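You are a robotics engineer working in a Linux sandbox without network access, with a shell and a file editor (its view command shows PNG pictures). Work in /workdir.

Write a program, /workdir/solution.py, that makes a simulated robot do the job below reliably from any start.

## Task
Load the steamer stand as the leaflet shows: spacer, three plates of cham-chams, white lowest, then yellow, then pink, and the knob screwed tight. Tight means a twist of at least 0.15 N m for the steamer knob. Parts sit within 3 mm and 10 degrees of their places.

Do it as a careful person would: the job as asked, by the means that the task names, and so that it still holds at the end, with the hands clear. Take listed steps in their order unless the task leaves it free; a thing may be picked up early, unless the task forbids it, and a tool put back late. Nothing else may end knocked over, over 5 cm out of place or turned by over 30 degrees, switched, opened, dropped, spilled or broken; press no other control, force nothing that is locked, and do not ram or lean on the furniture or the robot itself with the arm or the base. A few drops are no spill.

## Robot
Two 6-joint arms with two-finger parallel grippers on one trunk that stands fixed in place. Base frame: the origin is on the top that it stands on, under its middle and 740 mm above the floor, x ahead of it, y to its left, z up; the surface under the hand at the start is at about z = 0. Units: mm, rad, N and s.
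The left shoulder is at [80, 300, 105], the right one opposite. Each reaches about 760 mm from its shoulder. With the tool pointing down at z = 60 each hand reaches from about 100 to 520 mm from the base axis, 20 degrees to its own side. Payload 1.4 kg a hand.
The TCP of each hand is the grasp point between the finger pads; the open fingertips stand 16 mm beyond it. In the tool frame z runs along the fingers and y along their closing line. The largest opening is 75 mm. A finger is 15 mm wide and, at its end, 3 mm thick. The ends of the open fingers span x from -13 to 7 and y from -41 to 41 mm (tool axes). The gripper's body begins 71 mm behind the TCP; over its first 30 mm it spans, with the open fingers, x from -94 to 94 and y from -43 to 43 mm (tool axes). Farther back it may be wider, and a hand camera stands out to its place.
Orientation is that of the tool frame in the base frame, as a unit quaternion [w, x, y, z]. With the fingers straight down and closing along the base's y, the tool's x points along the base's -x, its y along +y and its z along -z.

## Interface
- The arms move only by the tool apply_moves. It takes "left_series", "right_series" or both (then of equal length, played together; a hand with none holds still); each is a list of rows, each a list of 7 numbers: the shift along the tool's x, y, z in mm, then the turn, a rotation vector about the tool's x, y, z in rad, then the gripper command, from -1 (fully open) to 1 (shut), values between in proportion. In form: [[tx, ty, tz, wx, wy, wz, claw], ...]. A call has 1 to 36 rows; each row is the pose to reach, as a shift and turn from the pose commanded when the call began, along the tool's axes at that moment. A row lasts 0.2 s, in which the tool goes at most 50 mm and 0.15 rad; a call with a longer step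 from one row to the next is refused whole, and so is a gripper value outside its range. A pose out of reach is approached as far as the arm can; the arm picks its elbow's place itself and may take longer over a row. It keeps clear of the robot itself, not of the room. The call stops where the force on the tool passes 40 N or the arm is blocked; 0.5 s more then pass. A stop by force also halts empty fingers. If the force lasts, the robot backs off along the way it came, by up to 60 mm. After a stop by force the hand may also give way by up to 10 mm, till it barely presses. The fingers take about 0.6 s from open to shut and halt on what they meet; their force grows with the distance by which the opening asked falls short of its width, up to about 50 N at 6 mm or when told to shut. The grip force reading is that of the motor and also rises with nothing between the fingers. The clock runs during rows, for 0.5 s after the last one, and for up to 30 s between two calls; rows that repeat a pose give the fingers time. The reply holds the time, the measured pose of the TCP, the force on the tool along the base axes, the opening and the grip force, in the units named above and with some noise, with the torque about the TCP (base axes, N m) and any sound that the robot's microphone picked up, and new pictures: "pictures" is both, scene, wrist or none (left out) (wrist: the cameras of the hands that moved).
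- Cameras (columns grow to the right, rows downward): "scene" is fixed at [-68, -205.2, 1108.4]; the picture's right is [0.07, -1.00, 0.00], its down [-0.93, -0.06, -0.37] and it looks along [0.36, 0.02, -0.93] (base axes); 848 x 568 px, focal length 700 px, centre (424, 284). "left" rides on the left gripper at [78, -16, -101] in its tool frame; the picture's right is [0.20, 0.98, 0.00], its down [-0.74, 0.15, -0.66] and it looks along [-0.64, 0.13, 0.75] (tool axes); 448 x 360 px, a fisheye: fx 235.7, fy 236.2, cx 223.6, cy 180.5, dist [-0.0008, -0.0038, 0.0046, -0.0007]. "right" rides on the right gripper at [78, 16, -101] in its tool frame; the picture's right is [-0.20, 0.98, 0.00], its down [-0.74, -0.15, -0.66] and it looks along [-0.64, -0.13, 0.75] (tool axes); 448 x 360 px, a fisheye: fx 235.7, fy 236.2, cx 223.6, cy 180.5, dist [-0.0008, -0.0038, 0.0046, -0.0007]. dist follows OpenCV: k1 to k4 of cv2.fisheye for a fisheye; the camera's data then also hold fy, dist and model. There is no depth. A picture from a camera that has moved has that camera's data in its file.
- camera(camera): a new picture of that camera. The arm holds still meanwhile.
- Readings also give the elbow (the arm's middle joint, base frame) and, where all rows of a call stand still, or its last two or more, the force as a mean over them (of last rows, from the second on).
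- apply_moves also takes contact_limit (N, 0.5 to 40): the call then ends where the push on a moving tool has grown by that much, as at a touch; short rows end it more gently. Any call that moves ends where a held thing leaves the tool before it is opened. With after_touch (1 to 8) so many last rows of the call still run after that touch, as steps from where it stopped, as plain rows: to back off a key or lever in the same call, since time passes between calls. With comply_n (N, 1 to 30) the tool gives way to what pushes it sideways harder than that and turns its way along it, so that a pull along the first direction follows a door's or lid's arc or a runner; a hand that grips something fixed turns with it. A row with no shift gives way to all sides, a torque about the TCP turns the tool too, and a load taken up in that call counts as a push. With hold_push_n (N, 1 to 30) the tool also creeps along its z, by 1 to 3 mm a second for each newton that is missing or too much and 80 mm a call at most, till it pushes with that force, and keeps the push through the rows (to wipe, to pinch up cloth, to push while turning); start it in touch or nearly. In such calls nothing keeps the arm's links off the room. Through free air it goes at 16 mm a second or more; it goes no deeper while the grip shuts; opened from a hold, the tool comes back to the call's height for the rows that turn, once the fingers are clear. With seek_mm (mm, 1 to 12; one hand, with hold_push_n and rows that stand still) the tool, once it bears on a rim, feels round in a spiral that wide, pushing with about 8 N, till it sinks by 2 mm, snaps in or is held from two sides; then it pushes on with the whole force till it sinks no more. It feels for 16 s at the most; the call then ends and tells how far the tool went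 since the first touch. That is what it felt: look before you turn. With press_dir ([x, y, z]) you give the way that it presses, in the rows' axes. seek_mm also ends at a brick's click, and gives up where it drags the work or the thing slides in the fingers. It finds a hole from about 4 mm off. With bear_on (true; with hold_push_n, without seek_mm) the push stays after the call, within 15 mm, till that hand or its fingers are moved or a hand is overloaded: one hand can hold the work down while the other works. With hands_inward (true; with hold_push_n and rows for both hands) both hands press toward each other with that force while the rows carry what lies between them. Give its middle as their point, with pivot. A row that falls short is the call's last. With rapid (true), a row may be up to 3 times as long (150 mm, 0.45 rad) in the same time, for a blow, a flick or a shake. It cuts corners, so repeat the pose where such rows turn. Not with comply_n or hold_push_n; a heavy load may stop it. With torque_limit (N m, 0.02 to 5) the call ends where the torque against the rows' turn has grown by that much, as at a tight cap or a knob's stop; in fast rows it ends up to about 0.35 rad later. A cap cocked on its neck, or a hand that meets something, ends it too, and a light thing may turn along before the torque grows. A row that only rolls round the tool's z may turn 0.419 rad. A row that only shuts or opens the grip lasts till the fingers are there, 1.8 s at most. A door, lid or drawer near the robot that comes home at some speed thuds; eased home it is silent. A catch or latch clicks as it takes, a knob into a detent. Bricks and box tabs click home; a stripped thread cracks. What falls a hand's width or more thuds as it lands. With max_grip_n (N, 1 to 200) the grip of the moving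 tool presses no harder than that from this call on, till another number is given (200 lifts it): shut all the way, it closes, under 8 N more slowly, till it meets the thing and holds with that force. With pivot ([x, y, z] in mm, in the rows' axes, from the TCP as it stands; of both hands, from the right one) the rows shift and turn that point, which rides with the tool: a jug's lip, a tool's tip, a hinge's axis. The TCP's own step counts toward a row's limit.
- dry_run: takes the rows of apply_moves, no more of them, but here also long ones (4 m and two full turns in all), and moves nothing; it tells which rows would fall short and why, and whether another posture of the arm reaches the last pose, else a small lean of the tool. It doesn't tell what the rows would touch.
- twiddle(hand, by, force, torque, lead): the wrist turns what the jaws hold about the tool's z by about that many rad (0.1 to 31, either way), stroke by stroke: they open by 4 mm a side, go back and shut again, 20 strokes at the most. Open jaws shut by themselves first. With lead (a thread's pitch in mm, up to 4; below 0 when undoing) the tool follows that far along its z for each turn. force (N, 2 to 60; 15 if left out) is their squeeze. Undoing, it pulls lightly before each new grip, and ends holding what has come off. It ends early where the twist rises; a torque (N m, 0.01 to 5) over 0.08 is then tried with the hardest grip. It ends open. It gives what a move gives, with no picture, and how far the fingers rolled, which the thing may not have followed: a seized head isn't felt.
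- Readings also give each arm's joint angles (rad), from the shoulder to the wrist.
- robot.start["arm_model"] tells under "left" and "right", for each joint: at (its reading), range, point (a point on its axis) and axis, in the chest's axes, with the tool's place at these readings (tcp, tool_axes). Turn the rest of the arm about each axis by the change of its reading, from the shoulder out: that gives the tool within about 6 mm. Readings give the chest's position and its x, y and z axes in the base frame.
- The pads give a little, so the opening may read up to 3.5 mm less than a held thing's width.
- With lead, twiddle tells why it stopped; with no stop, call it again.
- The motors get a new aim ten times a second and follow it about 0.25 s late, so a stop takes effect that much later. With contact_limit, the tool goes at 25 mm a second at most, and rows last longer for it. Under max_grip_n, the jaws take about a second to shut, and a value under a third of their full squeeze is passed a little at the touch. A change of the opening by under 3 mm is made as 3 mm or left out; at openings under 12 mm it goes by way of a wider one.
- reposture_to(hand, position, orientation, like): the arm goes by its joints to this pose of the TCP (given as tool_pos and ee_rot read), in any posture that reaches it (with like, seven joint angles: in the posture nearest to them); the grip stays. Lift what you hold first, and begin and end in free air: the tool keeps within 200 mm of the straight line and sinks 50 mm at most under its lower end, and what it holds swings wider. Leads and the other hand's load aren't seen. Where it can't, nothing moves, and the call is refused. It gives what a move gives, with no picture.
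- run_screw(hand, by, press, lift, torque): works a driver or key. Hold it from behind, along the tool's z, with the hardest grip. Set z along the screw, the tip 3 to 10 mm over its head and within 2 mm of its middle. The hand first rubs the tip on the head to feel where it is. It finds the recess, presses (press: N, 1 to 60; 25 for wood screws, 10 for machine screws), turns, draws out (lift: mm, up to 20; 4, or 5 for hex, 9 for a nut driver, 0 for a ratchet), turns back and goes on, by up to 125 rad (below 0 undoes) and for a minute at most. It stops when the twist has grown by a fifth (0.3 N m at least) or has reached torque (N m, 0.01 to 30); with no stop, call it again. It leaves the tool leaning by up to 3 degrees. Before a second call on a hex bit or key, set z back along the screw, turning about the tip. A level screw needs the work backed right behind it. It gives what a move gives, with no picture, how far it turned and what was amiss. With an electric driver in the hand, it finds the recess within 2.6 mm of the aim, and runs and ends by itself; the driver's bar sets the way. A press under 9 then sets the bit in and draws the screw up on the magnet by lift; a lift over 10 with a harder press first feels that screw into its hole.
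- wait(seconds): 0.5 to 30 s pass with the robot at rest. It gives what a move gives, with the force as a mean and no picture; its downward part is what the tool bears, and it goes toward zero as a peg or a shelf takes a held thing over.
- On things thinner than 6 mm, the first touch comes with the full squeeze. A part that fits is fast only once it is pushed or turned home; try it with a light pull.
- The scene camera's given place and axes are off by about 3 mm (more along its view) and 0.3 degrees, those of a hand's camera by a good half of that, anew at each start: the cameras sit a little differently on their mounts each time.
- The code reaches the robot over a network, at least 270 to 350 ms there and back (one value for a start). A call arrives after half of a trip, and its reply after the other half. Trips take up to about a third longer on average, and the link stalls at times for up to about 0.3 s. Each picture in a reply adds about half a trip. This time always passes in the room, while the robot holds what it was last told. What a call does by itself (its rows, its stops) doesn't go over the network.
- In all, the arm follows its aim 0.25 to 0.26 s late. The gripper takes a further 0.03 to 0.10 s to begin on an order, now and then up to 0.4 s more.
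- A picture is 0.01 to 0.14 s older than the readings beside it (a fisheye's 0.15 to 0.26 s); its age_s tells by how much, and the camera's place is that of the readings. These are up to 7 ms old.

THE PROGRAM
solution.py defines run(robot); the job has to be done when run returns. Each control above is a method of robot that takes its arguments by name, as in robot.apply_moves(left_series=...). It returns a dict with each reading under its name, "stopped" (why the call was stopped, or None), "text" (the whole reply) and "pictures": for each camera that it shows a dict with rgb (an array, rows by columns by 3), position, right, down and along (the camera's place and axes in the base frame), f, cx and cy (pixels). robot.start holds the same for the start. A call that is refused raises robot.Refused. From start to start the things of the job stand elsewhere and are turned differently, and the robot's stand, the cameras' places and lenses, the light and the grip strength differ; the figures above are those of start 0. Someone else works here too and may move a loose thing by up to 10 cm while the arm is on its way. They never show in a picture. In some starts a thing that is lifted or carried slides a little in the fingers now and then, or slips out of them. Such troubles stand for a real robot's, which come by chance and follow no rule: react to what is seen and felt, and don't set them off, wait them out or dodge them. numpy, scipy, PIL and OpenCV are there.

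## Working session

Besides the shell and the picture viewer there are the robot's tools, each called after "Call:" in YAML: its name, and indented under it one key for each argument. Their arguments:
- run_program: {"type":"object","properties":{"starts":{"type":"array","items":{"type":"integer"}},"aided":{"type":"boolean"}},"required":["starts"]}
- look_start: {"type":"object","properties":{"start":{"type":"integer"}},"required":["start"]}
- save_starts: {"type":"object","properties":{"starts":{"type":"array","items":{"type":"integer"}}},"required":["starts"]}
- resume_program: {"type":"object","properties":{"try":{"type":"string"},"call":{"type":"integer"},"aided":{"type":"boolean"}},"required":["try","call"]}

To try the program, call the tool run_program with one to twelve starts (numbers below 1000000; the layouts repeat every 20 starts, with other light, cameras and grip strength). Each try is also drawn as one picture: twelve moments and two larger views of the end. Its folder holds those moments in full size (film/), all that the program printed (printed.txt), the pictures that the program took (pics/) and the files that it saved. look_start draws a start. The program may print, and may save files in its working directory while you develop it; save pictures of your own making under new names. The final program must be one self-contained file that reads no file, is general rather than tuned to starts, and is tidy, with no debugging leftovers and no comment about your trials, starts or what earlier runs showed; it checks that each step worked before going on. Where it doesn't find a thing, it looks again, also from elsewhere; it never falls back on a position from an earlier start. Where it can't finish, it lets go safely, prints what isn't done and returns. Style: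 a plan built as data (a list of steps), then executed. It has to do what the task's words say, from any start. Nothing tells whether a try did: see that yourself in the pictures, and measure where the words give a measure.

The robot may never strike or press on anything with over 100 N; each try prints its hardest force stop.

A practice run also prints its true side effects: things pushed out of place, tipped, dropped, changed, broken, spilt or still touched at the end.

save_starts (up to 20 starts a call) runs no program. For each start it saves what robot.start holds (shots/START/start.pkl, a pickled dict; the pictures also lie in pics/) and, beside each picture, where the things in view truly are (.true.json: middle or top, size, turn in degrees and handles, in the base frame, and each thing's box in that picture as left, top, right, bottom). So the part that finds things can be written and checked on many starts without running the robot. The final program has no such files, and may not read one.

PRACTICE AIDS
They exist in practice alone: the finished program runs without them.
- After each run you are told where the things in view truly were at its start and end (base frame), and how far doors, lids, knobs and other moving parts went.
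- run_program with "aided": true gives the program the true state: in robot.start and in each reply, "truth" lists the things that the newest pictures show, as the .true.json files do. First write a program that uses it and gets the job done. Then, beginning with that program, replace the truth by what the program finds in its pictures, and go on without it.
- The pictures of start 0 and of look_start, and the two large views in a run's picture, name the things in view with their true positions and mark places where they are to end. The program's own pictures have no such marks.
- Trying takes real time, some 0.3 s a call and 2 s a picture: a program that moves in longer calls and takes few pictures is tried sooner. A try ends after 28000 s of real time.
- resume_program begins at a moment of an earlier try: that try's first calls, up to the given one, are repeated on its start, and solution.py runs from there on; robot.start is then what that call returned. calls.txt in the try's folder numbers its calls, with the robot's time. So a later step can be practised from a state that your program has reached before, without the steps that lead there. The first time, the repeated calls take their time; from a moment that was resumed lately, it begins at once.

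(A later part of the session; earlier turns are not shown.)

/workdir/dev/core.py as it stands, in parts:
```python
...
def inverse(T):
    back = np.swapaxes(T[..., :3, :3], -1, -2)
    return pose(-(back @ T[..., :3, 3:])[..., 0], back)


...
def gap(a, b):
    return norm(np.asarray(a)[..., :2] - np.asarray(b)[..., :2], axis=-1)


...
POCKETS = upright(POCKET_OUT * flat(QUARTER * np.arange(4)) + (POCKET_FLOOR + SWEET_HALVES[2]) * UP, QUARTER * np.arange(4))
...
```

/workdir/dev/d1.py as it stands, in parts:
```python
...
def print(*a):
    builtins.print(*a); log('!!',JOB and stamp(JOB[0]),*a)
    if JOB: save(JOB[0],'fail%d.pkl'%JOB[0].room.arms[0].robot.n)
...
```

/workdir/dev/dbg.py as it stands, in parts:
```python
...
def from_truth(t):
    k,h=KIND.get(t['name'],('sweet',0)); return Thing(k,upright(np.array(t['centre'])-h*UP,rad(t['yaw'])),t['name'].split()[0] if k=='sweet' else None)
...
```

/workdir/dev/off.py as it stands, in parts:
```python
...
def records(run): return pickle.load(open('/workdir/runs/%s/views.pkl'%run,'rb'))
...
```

Call:
run_program:
  starts: [39,59,79,99,22,29]
  aided: true

```text
start 39: the program ran to its end; ended at 1845 s after 740 calls; force stops 0; side effects: none; picture: runs/057_start39/film.png
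truly, at the start (base frame, mm): steamer stand middle [390.0, 380.0, 84.0], turned -85.0 degrees; spacer sleeve middle [156.0, 203.0, 12.0], turned 165.0 degrees; steamer plate middle [133.0, 482.0, 20.0], turned -173.0 degrees; white cham-cham middle [496.0, 103.0, 11.0], turned -70.0 degrees; white cham-cham middle [197.0, 84.0, 10.0], turned -179.0 degrees; white cham-cham middle [368.0, -33.0, 10.0], turned -88.0 degrees; white cham-cham middle [199.0, 283.0, 10.0], turned -172.0 degrees; steamer plate middle [524.0, 828.0, 20.0], turned -72.0 degrees; yellow cham-cham middle [325.0, 36.0, 22.0], turned -51.0 degrees; yellow cham-cham middle [287.0, 237.0, 22.0], turned 64.0 degrees; yellow cham-cham middle [142.0, 334.0, 10.0], turned -72.0 degrees; yellow cham-cham middle [500.0, 210.0, 12.0], turned -94.0 degrees; steamer plate middle [591.0, 503.0, 20.0], turned -65.0 degrees; pink cham-cham middle [426.0, 97.0, 22.0], turned 105.0 degrees; pink cham-cham middle [223.0, 181.0, 10.0], turned 75.0 degrees; pink cham-cham middle [264.0, 398.0, 10.0], turned 17.0 degrees
truly, at the end (base frame, mm): steamer stand middle [391.0, 385.0, 84.0], turned -120.0 degrees; steamer plate middle [391.0, 386.0, 55.0], turned 60.0 degrees; white cham-cham middle [350.0, 409.0, 48.0], turned -31.0 degrees; white cham-cham middle [368.0, 346.0, 50.0], turned 60.0 degrees; steamer plate middle [390.0, 385.0, 135.0], turned -120.0 degrees; yellow cham-cham middle [349.0, 407.0, 88.0], turned -31.0 degrees; yellow cham-cham middle [367.0, 345.0, 89.0], turned 59.0 degrees; steamer plate middle [390.0, 386.0, 95.0], turned -120.0 degrees; pink cham-cham middle [430.0, 362.0, 128.0], turned 150.0 degrees; pink cham-cham middle [367.0, 346.0, 129.0], turned 59.0 degrees; pink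 cham-cham middle [414.0, 426.0, 127.0], turned 59.0 degrees; pink cham-cham middle [350.0, 409.0, 128.0], turned -30.0 degrees; steamer knob middle [391.0, 386.0, 171.0], turned -35.0 degrees; pot lid middle [208.0, -250.0, 10.0], turned 90.0 degrees; pot lid middle [208.0, -165.0, 10.0], turned 90.0 degrees; garnish tin middle [373.0, -420.0, 30.0], turned -90.0 degrees
put the spacer on the stand: a pose is out of the left arm's reach

start 59: the program ran to its end; ended at 1238 s after 538 calls; force stops 0; side effects: none; picture: runs/057_start59/film.png
truly, at the start (base frame, mm): steamer stand middle [390.0, 380.0, 84.0], turned -85.0 degrees; spacer sleeve middle [156.0, 203.0, 12.0], turned 165.0 degrees; steamer plate middle [133.0, 482.0, 20.0], turned -173.0 degrees; white cham-cham middle [496.0, 103.0, 11.0], turned -70.0 degrees; white cham-cham middle [197.0, 84.0, 10.0], turned -179.0 degrees; white cham-cham middle [368.0, -33.0, 10.0], turned -88.0 degrees; white cham-cham middle [199.0, 283.0, 10.0], turned -172.0 degrees; steamer plate middle [524.0, 828.0, 20.0], turned -72.0 degrees; yellow cham-cham middle [325.0, 36.0, 22.0], turned -51.0 degrees; yellow cham-cham middle [287.0, 237.0, 22.0], turned 64.0 degrees; yellow cham-cham middle [142.0, 334.0, 10.0], turned -72.0 degrees; yellow cham-cham middle [500.0, 210.0, 12.0], turned -94.0 degrees; steamer plate middle [591.0, 503.0, 20.0], turned -65.0 degrees; pink cham-cham middle [426.0, 97.0, 22.0], turned 105.0 degrees; pink cham-cham middle [223.0, 181.0, 10.0], turned 75.0 degrees; pink cham-cham middle [264.0, 398.0, 10.0], turned 17.0 degrees
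truly, at the end (base frame, mm): 
put the spacer on the stand: a pose is out of the left arm's reach
lay the yellow cham-chams in it: the left arm did not get through: stopped in row 6 (left hand): the held thing left the tool; the commanded pose is now the measured one
lay the yellow cham-chams in it: no way to take hold of the yellow cham-cham
lay the yellow cham-chams in it: no way to take hold of the yellow cham-cham
lay the yellow cham-chams in it: no way to take hold of the yellow cham-cham
lay the yellow cham-chams in it: no way to take hold of the yellow cham-cham
lay the yellow cham-chams in it: no way to take hold of the yellow cham-cham
lay the yellow cham-chams in it: no way to take hold of the yellow cham-cham
lay the yellow cham-chams in it: no way to take hold of the yellow cham-cham
lay the yellow cham-chams in it: no way to take hold of the yellow cham-cham
lay the yellow cham-chams in it: no way to take hold of the yellow cham-cham
STUCK too many setbacks

start 79: the program ran to its end; ended at 2056 s after 900 calls; force stops 0; side effects: none; picture: runs/057_start79/film.png
truly, at the start (base frame, mm): steamer stand middle [390.0, 380.0, 84.0], turned -85.0 degrees; spacer sleeve middle [156.0, 203.0, 12.0], turned 165.0 degrees; steamer plate middle [133.0, 482.0, 20.0], turned -173.0 degrees; white cham-cham middle [496.0, 103.0, 11.0], turned -70.0 degrees; white cham-cham middle [197.0, 84.0, 10.0], turned -179.0 degrees; white cham-cham middle [368.0, -33.0, 10.0], turned -88.0 degrees; white cham-cham middle [199.0, 283.0, 10.0], turned -172.0 degrees; steamer plate middle [524.0, 828.0, 20.0], turned -72.0 degrees; yellow cham-cham middle [325.0, 36.0, 22.0], turned -51.0 degrees; yellow cham-cham middle [287.0, 237.0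, 22.0], turned 64.0 degrees; yellow cham-cham middle [142.0, 334.0, 10.0], turned -72.0 degrees; yellow cham-cham middle [500.0, 210.0, 12.0], turned -94.0 degrees; steamer plate middle [591.0, 503.0, 20.0], turned -65.0 degrees; pink cham-cham middle [426.0, 97.0, 22.0], turned 105.0 degrees; pink cham-cham middle [223.0, 181.0, 10.0], turned 75.0 degrees; pink cham-cham middle [264.0, 398.0, 10.0], turned 17.0 degrees
truly, at the end (base frame, mm): steamer stand middle [392.0, 384.0, 84.0], turned -121.0 degrees; steamer plate middle [391.0, 384.0, 55.0], turned 59.0 degrees; white cham-cham middle [350.0, 409.0, 48.0], turned 148.0 degrees; white cham-cham middle [364.0, 346.0, 50.0], turned 59.0 degrees; white cham-cham middle [433.0, 361.0, 48.0], turned -31.0 degrees; steamer plate middle [391.0, 384.0, 135.0], turned -121.0 degrees; yellow cham-cham middle [431.0, 359.0, 88.0], turned -31.0 degrees; yellow cham-cham middle [352.0, 408.0, 88.0], turned 149.0 degrees; yellow cham-cham middle [367.0, 344.0, 89.0], turned 58.0 degrees; steamer plate middle [391.0, 384.0, 95.0], turned -122.0 degrees; pink cham-cham middle [431.0, 360.0, 128.0], turned 148.0 degrees; pink cham-cham middle [367.0, 345.0, 129.0], turned 59.0 degrees; pink cham-cham middle [415.0, 423.0, 127.0], turned 58.0 degrees; pink cham-cham middle [351.0, 408.0, 128.0], turned -32.0 degrees; steamer knob middle [392.0, 384.0, 171.0], turned -37.0 degrees; garnish tin middle [373.0, -420.0, 30.0], turned -90.0 degrees
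lay the white cham-chams in it: the left arm did not get through: stopped in row 34 (left hand): the held thing left the tool; the commanded pose is now the measured one
lay the white cham-chams in it: the white cham-cham lies on its side
put plate 2 on the stand: the left arm did not get through: stopped in row 5 (left hand): the held thing left the tool; the commanded pose is now the measured one

start 99: the program ran to its end; ended at 1868 s after 776 calls; force stops 0; side effects: none; picture: runs/057_start99/film.png
truly, at the start (base frame, mm): steamer stand middle [390.0, 380.0, 84.0], turned -85.0 degrees; spacer sleeve middle [156.0, 203.0, 12.0], turned 165.0 degrees; steamer plate middle [133.0, 482.0, 20.0], turned -173.0 degrees; white cham-cham middle [496.0, 103.0, 11.0], turned -70.0 degrees; white cham-cham middle [197.0, 84.0, 10.0], turned -179.0 degrees; white cham-cham middle [368.0, -33.0, 10.0], turned -88.0 degrees; white cham-cham middle [199.0, 283.0, 10.0], turned -172.0 degrees; steamer plate middle [524.0, 828.0, 20.0], turned -72.0 degrees; yellow cham-cham middle [325.0, 36.0, 22.0], turned -51.0 degrees; yellow cham-cham middle [287.0, 237.0, 22.0], turned 64.0 degrees; yellow cham-cham middle [142.0, 334.0, 10.0], turned -72.0 degrees; yellow cham-cham middle [500.0, 210.0, 12.0], turned -94.0 degrees; steamer plate middle [591.0, 503.0, 20.0], turned -65.0 degrees; pink cham-cham middle [426.0, 97.0, 22.0], turned 105.0 degrees; pink cham-cham middle [223.0, 181.0, 10.0], turned 75.0 degrees; pink cham-cham middle [264.0, 398.0, 10.0], turned 17.0 degrees
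truly, at the end (base frame, mm): steamer stand middle [389.0, 386.0, 84.0], turned -118.0 degrees; steamer plate middle [389.0, 386.0, 55.0], turned 61.0 degrees; white cham-cham middle [366.0, 346.0, 50.0], turned 62.0 degrees; steamer plate middle [388.0, 386.0, 135.0], turned -119.0 degrees; yellow cham-cham middle [365.0, 345.0, 89.0], turned 61.0 degrees; steamer plate middle [388.0, 386.0, 95.0], turned -119.0 degrees; pink cham-cham middle [429.0, 365.0, 128.0], turned 151.0 degrees; pink cham-cham middle [366.0, 346.0, 129.0], turned 61.0 degrees; pink cham-cham middle [411.0, 426.0, 127.0], turned 61.0 degrees; pink cham-cham middle [349.0, 408.0, 128.0], turned -28.0 degrees; steamer knob middle [389.0, 386.0, 171.0], turned -35.0 degrees; pot lid middle [208.0, -250.0, 10.0], turned 90.0 degrees; garnish tin middle [373.0, -420.0, 30.0], turned -90.0 degrees; tin cover middle [403.0, -175.0, 18.0], turned -90.0 degrees; dough board middle [363.0, 120.0, 6.0], turned -90.0 degrees
put the spacer on the stand: a pose is out of the left arm's reach
put the spacer on the stand: the spacer is not where it was

start 22: the program ran to its end; ended at 1676 s after 697 calls; force stops 0; side effects: none; picture: runs/057_start22/film.png
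truly, at the start (base frame, mm): steamer stand middle [343.0, 70.0, 84.0], turned -91.0 degrees; spacer sleeve middle [238.0, 18.0, 12.0], turned 56.0 degrees; steamer plate middle [338.0, 289.0, 20.0], turned -13.0 degrees; white cham-cham middle [498.0, -177.0, 10.0], turned 104.0 degrees; white cham-cham middle [145.0, -31.0, 10.0], turned 27.0 degrees; white cham-cham middle [206.0, -100.0, 10.0], turned 76.0 degrees; white cham-cham middle [294.0, -27.0, 10.0], turned -176.0 degrees; steamer plate middle [418.0, 510.0, 20.0], turned -156.0 degrees; yellow cham-cham middle [506.0, -270.0, 10.0], turned -170.0 degrees; yellow cham-cham middle [289.0, -231.0, 22.0], turned 16.0 degrees; yellow cham-cham middle [169.0, 144.0, 10.0], turned 18.0 degrees; yellow cham-cham middle [346.0, -82.0, 22.0], turned 49.0 degrees; steamer plate middle [577.0, 246.0, 20.0], turned -81.0 degrees; pink cham-cham middle [442.0, -210.0, 22.0], turned -106.0 degrees; pink cham-cham middle [211.0, -296.0, 10.0], turned 17.0 degrees; pink cham-cham middle [380.0, -205.0, 22.0], turned -151.0 degrees
truly, at the end (base frame, mm): steamer stand middle [355.0, 73.0, 84.0], turned -67.0 degrees; steamer plate middle [355.0, 73.0, 55.0], turned -67.0 degrees; white cham-cham middle [374.0, 32.0, 49.0], turned 113.0 degrees; white cham-cham middle [314.0, 56.0, 48.0], turned -157.0 degrees; steamer plate middle [355.0, 73.0, 95.0], turned 114.0 degrees; yellow cham-cham middle [368.0, 36.0, 89.0], turned -66.0 degrees; yellow cham-cham middle [320.0, 57.0, 88.0], turned 24.0 degrees; steamer plate middle [355.0, 73.0, 135.0], turned -158.0 degrees; pink cham-cham middle [305.0, 56.0, 128.0], turned -158.0 degrees; pink cham-cham middle [332.0, 121.0, 128.0], turned 112.0 degrees; pink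 cham-cham middle [404.0, 95.0, 128.0], turned -158.0 degrees; pink cham-cham middle [379.0, 25.0, 129.0], turned 112.0 degrees; steamer knob middle [355.0, 73.0, 171.0], turned -148.0 degrees; pot lid middle [208.0, -465.0, 10.0], turned 90.0 degrees; dough board middle [363.0, -180.0, 6.0], turned -90.0 degrees; tin cover middle [403.0, -475.0, 18.0], turned -90.0 degrees

start 29: the program ran to its end; ended at 549 s after 278 calls; force stops 0; side effects: st board is still touched; picture: runs/057_start29/film.png
truly, at the start (base frame, mm): steamer stand middle [354.0, 199.0, 84.0], turned -96.0 degrees; spacer sleeve middle [233.0, 229.0, 12.0], turned -114.0 degrees; steamer plate middle [299.0, 373.0, 20.0], turned -87.0 degrees; white cham-cham middle [462.0, -10.0, 22.0], turned -104.0 degrees; white cham-cham middle [223.0, 4.0, 10.0], turned -158.0 degrees; white cham-cham middle [498.0, 161.0, 10.0], turned -42.0 degrees; white cham-cham middle [312.0, -92.0, 22.0], turned -88.0 degrees; steamer plate middle [471.0, 589.0, 20.0], turned -15.0 degrees; yellow cham-cham middle [462.0, 80.0, 10.0], turned 141.0 degrees; yellow cham-cham middle [254.0, -110.0, 22.0], turned 174.0 degrees; yellow cham-cham middle [236.0, 91.0, 10.0], turned 19.0 degrees; yellow cham-cham middle [345.0, 87.0, 10.0], turned 31.0 degrees; steamer plate middle [528.0, 316.0, 20.0], turned 176.0 degrees; pink cham-cham middle [247.0, -241.0, 10.0], turned -18.0 degrees; pink cham-cham middle [486.0, -158.0, 12.0], turned 108.0 degrees; pink cham-cham middle [201.0, 160.0, 10.0], turned -90.0 degrees
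truly, at the end (base frame, mm): steamer stand middle [354.0, 199.0, 84.0], turned -95.0 degrees; spacer sleeve middle [354.0, 198.0, 23.0], turned 170.0 degrees; steamer plate middle [299.0, 373.0, 20.0], turned -87.0 degrees; white cham-cham middle [462.0, -10.0, 22.0], turned -104.0 degrees; white cham-cham middle [223.0, 4.0, 10.0], turned -158.0 degrees; white cham-cham middle [498.0, 161.0, 10.0], turned -42.0 degrees; white cham-cham middle [312.0, -92.0, 22.0], turned -88.0 degrees; steamer plate middle [471.0, 589.0, 20.0], turned -15.0 degrees; yellow cham-cham middle [462.0, 80.0, 10.0], turned 141.0 degrees; yellow cham-cham middle [254.0, -111.0, 22.0], turned 174.0 degrees; yellow cham-cham middle [236.0, 91.0, 10.0], turned 19.0 degrees; yellow cham-cham middle [345.0, 87.0, 10.0], turned 31.0 degrees; steamer plate middle [528.0, 316.0, 20.0], turned 176.0 degrees; pink cham-cham middle [247.0, -241.0, 10.0], turned -18.0 degrees; pink cham-cham middle [486.0, -158.0, 12.0], turned 108.0 degrees; pink cham-cham middle [201.0, 160.0, 10.0], turned -90.0 degrees
clear the space round the stand: the hand cannot get down to the yellow cham-cham
clear the space round the stand: the hand cannot get down to the yellow cham-cham
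clear the space round the stand: the hand cannot get down to the yellow cham-cham
clear the space round the stand: the hand cannot get down to the yellow cham-cham
clear the space round the stand: the hand cannot get down to the yellow cham-cham
clear the space round the stand: the hand cannot get down to the yellow cham-cham
clear the space round the stand: the hand cannot get down to the yellow cham-cham
clear the space round the stand: the hand cannot get down to the yellow cham-cham
clear the space round the stand: the hand cannot get down to the yellow cham-cham
clear the space round the stand: the hand cannot get down to the yellow cham-cham
STUCK too many setbacks
```

```bash
cd /workdir/runs; echo "## 29"; cut -c1-210 057_start29/log.txt | grep -v "confirm" | head -40; for s in 39 59 79 99; do echo "## $s"; grep -n -A7 "tow \[1[0-4]\|at \[1[0-4].\. [23]" 057_start$s/log.txt | cut -c1-200 | grep -v "confirm\|down"| head -24; done; grep -h "final" 057_start*/log.txt; sed -n '/== 7/,$p' 057_start22/log.txt | grep -v "confirm\|down\|opening" | cut -c1-200
```

```text
## 29
== 0 [0 v0 t0] find the parts
== 1 [80 v30 t239] put the spacer on the stand
[80 v30 t239] take left spacer at [234. 228.   0.]  h57 t40 b0 -> [355. 198. 149.] h-12 t40 b0 w18 cost 2.8
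   down [ 0.2 -0.2 -0.2]
   opening 17.7 28.6
   v31 in hand [-0.2 -0.8 -0.8  8.2 -0.5  9.4] 17.7 est [234. 228.  47.] TRUE [233. 229.  46.] y-114 t0
[94 v34 t285] stack [354.4 197.8  -0.7] y-2 TRUE [354. 199.   0.] y-96 t0
   v34 in hand [  0.5   0.4   1.7 -14.3  -0.8 -16.9] 17.7 est [354. 197. 187.] TRUE [355. 197. 186.] y178 t1
   height 156.1 yaw -82
   height 140.5 yaw -82
   height 86.6 yaw -82
[110 v37 t321] stack [354.4 198.1  -0.1] y-82 TRUE [354. 199.   0.] y-95 t0
== 2 [110 v37 t321] clear the space round the stand
[110 v37 t321] take left yellow cham-cham askew at [345.  87.  12.] [0. 0. 0. 0.] h67 t-8 b0 -> [338.  26.  22.] h104 t-8 b0 w24 cost 0.3 RELAY
   down [ 0.5  0.8 -4. ]
!! [121 v38 t340] clear the space round the stand: the hand cannot get down to the yellow cham-cham
[125 v38 t345] take left yellow cham-cham askew at [345.  87.  12.] [0. 0. 0. 0.] h67 t-8 b0 -> [338.  26.  22.] h104 t-8 b0 w24 cost 0.3 RELAY
   down [ 0.6 -0.1 -4.3]
!! [138 v39 t363] clear the space round the stand: the hand cannot get down to the yellow cham-cham
[143 v39 t369] take left yellow cham-cham askew at [345.  87.  12.] [0. 0. 0. 0.] h67 t-8 b0 -> [338.  26.  22.] h104 t-8 b0 w24 cost 0.3 RELAY
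   down [-0.6  0.3 -4.4]
!! [156 v40 t386] clear the space round the stand: the hand cannot get down to the yellow cham-cham
[160 v40 t391] take left yellow cham-cham askew at [345.  87.  12.] [0. 0. 0. 0.] h67 t-8 b0 -> [338.  26.  22.] h104 t-8 b0 w24 cost 0.3 RELAY
   down [ 0.1  0.8 -4.3]
!! [173 v41 t409] clear the space round the stand: the hand cannot get down to the yellow cham-cham
[177 v41 t414] take left yellow cham-cham askew at [345.  87.  12.] [0. 0. 0. 0.] h67 t-8 b0 -> [338.  26.  22.] h104 t-8 b0 w24 cost 0.3 RELAY
   down [-0.1  0.5 -4.4]
!! [190 v42 t431] clear the space round the stand: the hand cannot get down to the yellow cham-cham
[194 v42 t436] take left yellow cham-cham askew at [345.  87.  12.] [0. 0. 0. 0.] h67 t-8 b0 -> [338.  26.  22.] h104 t-8 b0 w24 cost 0.3 RELAY
   down [ 1.4  0.7 -4.2]
!! [207 v43 t454] clear the space round the stand: the hand cannot get down to the yellow cham-cham
[212 v43 t460] take left yellow cham-cham askew at [345.  87.  12.] [0. 0. 0. 0.] h67 t-8 b0 -> [338.  26.  22.] h104 t-8 b0 w24 cost 0.3 RELAY
   down [-0.3  0.6 -4.3]
!! [225 v44 t478] clear the space round the stand: the hand cannot get down to the yellow cham-cham
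[230 v44 t484] take left yellow cham-cham askew at [345.  87.  12.] [0. 0. 0. 0.] h67 t-8 b0 -> [338.  26.  22.] h104 t-8 b0 w24 cost 0.3 RELAY
   down [-0.   0.1 -4.2]
!! [243 v45 t502] clear the space round the stand: the hand cannot get down to the yellow cham-cham
[247 v45 t507] take left yellow cham-cham askew at [345.  87.  12.] [0. 0. 0. 0.] h67 t-8 b0 -> [338.  26.  22.] h104 t-8 b0 w24 cost 0.3 RELAY
   down [-0.3  0.4 -4.5]
!! [260 v46 t525] clear the space round the stand: the hand cannot get down to the yellow cham-cham
## 39
104:[405 v87 t962] tow [142. 333.  10.] [ 47. -52.  -0.]
105-   [411] left hand out of reach, approached as far as the arm can: row 2 (row 2: the arm would meet the robot's body; short by 6.0 mm and 0.0 rad)
106-   [413] left hand out of reach, approached as far as the arm can: row 1 (row 1: the arm would meet the robot's body; short by 12.0 mm and 0.0 rad)
108-   [415] left hand out of reach, approached as far as the arm can: row 1 (row 1: the arm would meet the robot's body; short by 10.0 mm and 0.0 rad)
110:[419 v89 t991] tow [141. 333.  10.] [ 47. -52.  -0.]
113-[430 v91 t1018] take left yellow cham-cham at [181. 300.  10.] [0. 0. 0. 0.] h95 t-0 b8 -> [388. 334.  88.] h-98 t-0 b8 w24 cost 0.9
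115-   opening 24.4 6.7
116-   v92 in hand [-0.2  0.1  0.1 -0.9 -0.6  0.1] 24.4 est [382. 333. 134.] TRUE [381. 333. 135.] y88 t1
## 59
113:[460 v101 t1108] tow [142. 334.  10.] [ 57. -41.  -0.]
114-   [466] left hand out of reach, approached as far as the arm can: row 2 (row 2: the arm would meet the robot's body; short by 5.0 mm and 0.0 rad)
115-   [468] left hand out of reach, approached as far as the arm can: row 1 (row 1: the arm would meet the robot's body; short by 7.0 mm and 0.0 rad)
117-   [470] left hand out of reach, approached as far as the arm can: row 1 (row 1: the arm would meet the robot's body; short by 4.0 mm and 0.0 rad)
119:[474 v103 t1136] take left yellow cham-cham at [146. 331.  10.] [0. 0. 0. 0.] h79 t-15 b16 -> [388. 333.  88.] h-98 t-15 b16 w24 cost 4.5
121-   [482] stopped in row 6 (left hand): the held thing left the tool; the commanded pose is now the measured one
122-!! [483 v104 t1153] lay the yellow cham-chams in it: the left arm did not get through: stopped in row 6 (left hand): the held thing left the tool; the commanded pose is now the measured one
124-!! [490 v105 t1164] lay the yellow cham-chams in it: no way to take hold of the yellow cham-cham
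126-!! [496 v106 t1174] lay the yellow cham-chams in it: no way to take hold of the yellow cham-cham
## 79
124:[510 v96 t1137] tow [143. 335.  10.] [70.  3. -0.]
127-[539 v105 t1192] take left yellow cham-cham at [202. 331.  10.] [  0.  -3.  -5. -99.] h72 t-0 b8 -> [389. 333.  88.] h-98 t-0 b8 w24 cost 0.4
129-   opening 24.2 5.2
130-   v106 in hand [-0.2  0.1  0.1 -0.  -1.2  0.2] 24.2 est [382. 334. 134.] TRUE [382. 335. 134.] y89 t0
## 99
107:[442 v98 t1032] tow [142. 333.  10.] [ 57. -41.  -0.]
108-   [448] left hand out of reach, approached as far as the arm can: row 3 (row 3: the arm would meet the robot's body; short by 4.0 mm and 0.0 rad)
109-   [450] left hand out of reach, approached as far as the arm can: row 1 (row 1: the arm would meet the robot's body; short by 5.0 mm and 0.0 rad)
112-[455 v100 t1060] take left yellow cham-cham at [185. 303.  10.] [0. 0. 0. 0.] h80 t-0 b8 -> [388. 333.  88.] h-98 t-0 b8 w24 cost 0.4
114-   opening 24.1 7.7
   final p0:7,-3BAD p3:7,3BAD p2:8,2BAD
   final y3:-7,4BAD y0:-4,-4BAD y2:-7,-3BAD y1:-8,0BAD
   final w0:-1,1 w1:0,0 w2:0,1 w3:-2,0
   final p1:0,0 p0:-1,0 p2:2,0
   final y1:0,0 y3:0,2 y0:1,1 y2:-1,0
   final w1:1,1 w2:0,0 w3:0,-1 w0:0,1
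   final p1:1,0 p0:0,0 p2:0,0
   final y1:1,0 y3:0,0 y0:1,1 y2:1,1
   final w1:2,0 w2:0,-4BAD w3:2,2 w0:2,1
   final p1:0,2 p0:0,0 p2:0,-1
   final y1:-1,1 y3:1,0 y0:1,0 y2:1,0
   final w1:1,1 w2:0,-1 w3:-2,1 w0:0,0
== 7 [400 v77 t909] put plate 3 on the stand
[405 v79 t925] stack [349.4  70.4   0.1] y-28 TRUE [349.  72.  75.] y152 t0
[405 v79 t925] take left plate at [576. 244.   0.]  h15 t35 b0 -> [349.  71. 150.] h11 t35 b0 w18 cost 0.1
   v80 in hand [-0.1  0.   0.7  0.1  0.   0.1] 17.6 est [574. 245.  41.] TRUE [575. 246.  41.] y-81 t1
   v81 in hand [-0.1 -0.   0.   0.1 -0.1 -0. ] 17.6 est [348.  71. 184.] TRUE [348.  72. 184.] y-118 t1
   height 155.4 yaw -28
   height 138.7 yaw -28
   height 117.9 yaw -28
[432 v84 t978] stack [349.7  70.7   0. ] y-30 TRUE [349.  72. 115.] y-120 t0
== 8 [432 v84 t978] lay the pink cham-chams in it
[432 v84 t978] take right pink cham-cham at [ 442. -210.   22.] [  0. -46. -68. -73.] h61 t24 b0 -> [327.  31. 128.] h9 t24 b0 w24 cost 0.9
   v85 in hand [ 0.1 -0.2 -0.2 -0.  -0.4  0.4] 23.6 est [327.  31. 175.] TRUE [327.  31. 175.] y-119 t0
[455 v87 t1021] take right pink cham-cham at [ 381. -205.   22.] [  0. -57. -52. -48.] h12 t40 b0 -> [372. 111. 128.] h8 t40 b0 w24 cost 1.2
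   v88 in hand [ 0.  -0.2 -0.3  0.2  0.1  0.3] 23.6 est [371. 112. 175.] TRUE [372. 113. 175.] y-119 t0
[476 v92 t1068] take right pink cham-cham at [ 211. -297.   10.] [  0. -30. -28. -48.] h13 t-15 b-16 -> [309.  93. 128.] h93 t-15 b-16 w24 cost 2.9
   v93 in hand [-0.  -0.1  0.2  0.1 -3.  -0.4] 24.7 est [303.  81. 172.] TRUE [303.  82. 173.] y150 t0
[498 v95 t1110] take right pink cham-cham askew at [463. -42.  12.] [0. 0. 0. 0.] h-2 t16 b-8 -> [ 390. -104.   22.] h-46 t16 b-8 w24 cost 4.3 RELAY
   v96 in hand [-0.  -0.1  0.3 -0.1 -0.6 -0. ] 24.5 est [392. -99.  68.] TRUE [327.  31. 128.] y-119 t0
   v97 put [ 390.  -104.7   22. ] [ 25. -16.  -3. -17.] TRUE [327.  31. 128.] y-119 t0
[518 v98 t1149] take left pink cham-cham at [ 390. -105.   22.] [  0. -41. -28. -42.] h36 t24 b0 -> [389.  48. 128.] h8 t24 b0 w24 cost 0.9
   v99 in hand [-0.1  0.1  0.2  0.7 -0.6 -1. ] 23.6 est [388.  49. 172.] TRUE [327.  31. 128.] y-119 t0
   pocket 0 [ 0.5  1.4 -0.2] y0 t0 
   pocket 3 [-1.2  0.4 -0.2] y-1 t0 
   pocket 2 [ 0.1  0.1 -0.2] y1 t0 
== 9 [540 v102 t1194] set the knob on the stud
[540 v102 t1194] take left knob at [239.  77.   0.]  h51 t50 b0 -> [349.  71. 150.] h9 t50 b0 w32 cost 0.9
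   v103 in hand [-0.  -0.   0.6  0.5  1.2 -1. ] 30.6 est [239.  77.  44.] 
[553 v106 t1225] stack [349.4  70.7   0.1] y-30 TRUE [349.  72. 115.] y-120 t0
   v106 in hand [-0.1  0.1  0.4 -0.7  1.6  0.2] 30.6 est [350.  70. 190.] 
   height 160.7 yaw -29
== 10 [564 v107 t1245] screw the knob tight
   strokes left tilt 46 [-55.  55.]
[568 v109 t1253] stack [349.4  70.7   0.2] y-30 TRUE [349.  72. 115.] y-120 t0
   v126 left 336 pink -35 False TRUE [349.  71. 115.] y-127 t1
   v127 left 226 pink -35 False TRUE [349.  71. 115.] y-127 t1
   v128 left 116 pink -35 False TRUE [349.  71. 115.] y-127 t1
   v129 left 85 pink -36 False TRUE [349.  71. 115.] y-127 t1
   v130 left -24 pink 23 False TRUE [355.  73. 115.] y-158 t0
   final p0:7,-3BAD p3:7,3BAD p2:8,2BAD
   final y3:-7,4BAD y0:-4,-4BAD y2:-7,-3BAD y1:-8,0BAD
   final w0:-1,1 w1:0,0 w2:0,1 w3:-2,0
== 11 [695 v131 t1670] take the hands away
== end [697 v131 t1675] cpu 75 MB 230
```

```bash
cd /workdir/dev; cat > t132.py <<'E'
exec(open('off.py').read())
def pockets(T):
    P=[t for t in T if 'plate' in t['name'] and t['centre'][2]>40]; out=[]
    for p in sorted(P,key=lambda t:-t['centre'][2]):
        F=inverse(from_truth(p).T); o=['z%d y%d t%d'%(p['centre'][2],p['yaw'],p.get('tilt',0))]
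        for t in T:
            if 'cham' in t['name'] and gap(t['centre'],p['centre'])<90 and abs(t['centre'][2]-p['centre'][2])<20:
                X=F@from_truth(t).T; k=gap(POCKETS[:,:3,3],X[:3,3]).argmin(); D=inverse(POCKETS[k])@X; o.append('%s%d:%d,%d'%(t['name'][0],k,*D[:2,3].round()))
        out.append(' '.join(o))
    return ' | '.join(out)
run=sys.argv[1]; R=records(run)
for i in eval(sys.argv[2]): print(i,R[i]['tag'][:14],round(R[i]['time']),pockets(R[i]['truth']),[(t['centre'],t['yaw']) for t in R[i]['truth'] if 'steamer knob' in t['name'] or 'stand' in t['name']])
E
python3 t132.py 057_start22 "[108,109,115,125,126,127,128,129,130]"
```

```text
108 sight_stack/g 1254 z135 y-120 t0 p0:0,0 p3:0,1 p2:0,0 | z95 y151 t0 y3:1,0 y0:0,0 y2:0,0 y1:1,1 | z55 y-30 t1 w0:0,0 w1:-1,0 w2:-1,2 w3:-1,0 [([349.0, 72.0, 84.0], -36.0)]
109 watch_knob/g 1268 z135 y-120 t0 p0:0,0 p3:0,1 p2:0,0 | z95 y151 t0 y3:1,0 y0:0,0 y2:0,0 y1:1,1 | z55 y-30 t1 w0:0,0 w1:-1,0 w2:-1,2 w3:-1,0 [([349.0, 72.0, 84.0], -36.0)]
115 watch_knob/g 1382 z135 y-123 t1 p0:-1,0 p3:0,0 p2:1,1 | z95 y148 t1 y3:2,1 y0:0,0 y2:-1,1 y1:0,0 | z55 y-33 t1 w0:0,1 w1:-1,0 w2:-1,2 w3:-1,1 [([349.0, 72.0, 84.0], -36.0)]
125 watch_knob/g 1576 z135 y-127 t1 p0:0,-1 p3:0,0 p2:1,1 | z95 y145 t1 y3:1,0 y0:0,-1 y2:-1,0 y1:-1,0 | z55 y-36 t2 w0:-1,2 w1:1,0 w2:0,1 w3:-2,0 [([349.0, 72.0, 84.0], -37.0)]
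126 watch_knob/g 1596 z135 y-127 t1 p0:0,-1 p3:0,0 p2:1,1 | z95 y145 t1 y3:1,0 y0:0,-1 y2:-1,0 y1:-1,0 | z55 y-36 t2 w0:-1,2 w1:1,0 w2:0,1 w3:-2,0 [([349.0, 72.0, 84.0], -37.0)]
127 watch_knob/g 1616 z135 y-127 t1 p0:0,-1 p3:0,0 p2:1,1 | z95 y145 t1 y3:1,0 y0:0,-1 y2:-1,0 y1:-1,0 | z55 y-36 t2 w0:0,1 w1:1,0 w2:0,1 w3:-2,0 [([349.0, 72.0, 84.0], -37.0)]
128 watch_knob/g 1635 z135 y-127 t1 p0:0,-1 p3:0,0 p2:1,1 | z95 y145 t1 y3:1,0 y0:0,-1 y2:-1,0 y1:-1,0 | z55 y-36 t2 w0:0,1 w1:1,0 w2:0,1 w3:-2,0 [([349.0, 72.0, 84.0], -37.0)]
129 watch_knob/g 1649 z135 y-127 t1 p0:0,-1 p3:0,0 p2:1,1 | z95 y144 t1 y3:1,1 y0:0,0 y2:-1,1 y1:-1,1 | z55 y-36 t2 w0:0,1 w1:0,0 w2:0,1 w3:-2,0 [([349.0, 72.0, 84.0], -37.0)]
130 watch_knob/g 1668 z135 y-158 t0 p0:7,-3 p3:7,3 p2:8,2 | z95 y114 t1 y3:-7,4 y0:-4,-4 y2:-7,-3 y1:-8,0 | z55 y-67 t2 w0:-1,1 w1:0,0 w2:0,1 w3:-2,0 [([355.0, 73.0, 84.0], -67.0)]
```

```bash
cd /workdir/dev; ls; wc -l src/*
```

```text
__pycache__
a_kin_old.py
alltruth.pkl
base0.py
base1.py
base2.py
build.py
cal11.pkl
cal5.pkl
cal6.pkl
chamset.pkl
core.py
d1.py
d2.py
d5.py
dbg.py
e1.py
e2.py
e3.py
e4.py
e5.py
e6.py
e7.py
ed.py
fake.py
geo.py
hues.pkl
kin.py
lay.npy
log.txt
mont.py
mp.py
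o1.txt
o2.txt
off.py
p1.pkl
p2.pkl
pk.py
pl.npy
s1.py
s78.pkl
src
src_bak1
src_bak10
src_bak11
src_bak12
src_bak2
src_bak3
src_bak4
src_bak5
src_bak6
src_bak7
src_bak8
src_bak9
sumr.sh
sv5.pkl
sv6.pkl
t1.py
t10.py
t100.py
t101.py
t102.py
t103.py
t104.py
t105.py
t106.py
t107.py
t108.py
t109.py
t11.py
t110.py
t111.py
t112.py
t113.py
t114.py
t115.py
t116.py
t117.py
t118.py
t119.py
t12.py
t120.py
t121.py
t122.py
t123.py
t124.py
t125.py
t126.py
t127.py
t128.py
t129.py
t13.py
t130.py
t131.py
t132.py
t14.py
t15.py
t16.py
t17.py
t18.py
t19.py
t2.py
t20.py
t21.py
t22.py
t23.py
t24.py
t25.py
t26.py
t27.py
t28.py
t29.py
t3.py
t30.py
t31.py
t32.py
t33.py
t34.py
t35.py
t36.py
t37.py
t38.py
t39.py
t4.py
t40.py
t41.py
t42.py
t43.py
t44.py
t45.py
t46.py
t47.py
t48.py
t49.py
t5.py
t50.py
t51.py
t52.py
t53.py
t54.py
t55.py
t56.py
t57.py
t58.py
t59.py
t6.py
t60.py
t61.py
t62.py
t63.py
t64.py
t65.py
t66.py
t67.py
t68.py
t69.py
t7.py
t70.py
t71.py
t72.py
t73.py
t74.py
t75.py
t76.py
t77.py
t78.py
t79.py
t8.py
t80.py
t81.py
t82.py
t83.py
t84.py
t85.py
t86.py
t87.py
t88.py
t89.py
t9.py
t90.py
t91.py
t92.py
t93.py
t94.py
topset.py
v
vis0.py
vm.py
x0.py
x1.py
x10.py
x11.py
x2.py
x3.py
x4.py
x5.py
x6.py
x7.py
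x8.py
x9.py
   209 src/a_kin.py
   226 src/b_room.py
   361 src/c_arm.py
   214 src/d_view.py
   284 src/e_parts.py
   348 src/f_find.py
   203 src/g_survey.py
   287 src/h_choose.py
   465 src/i_job.py
    43 src/z_run.py
  2640 total
```

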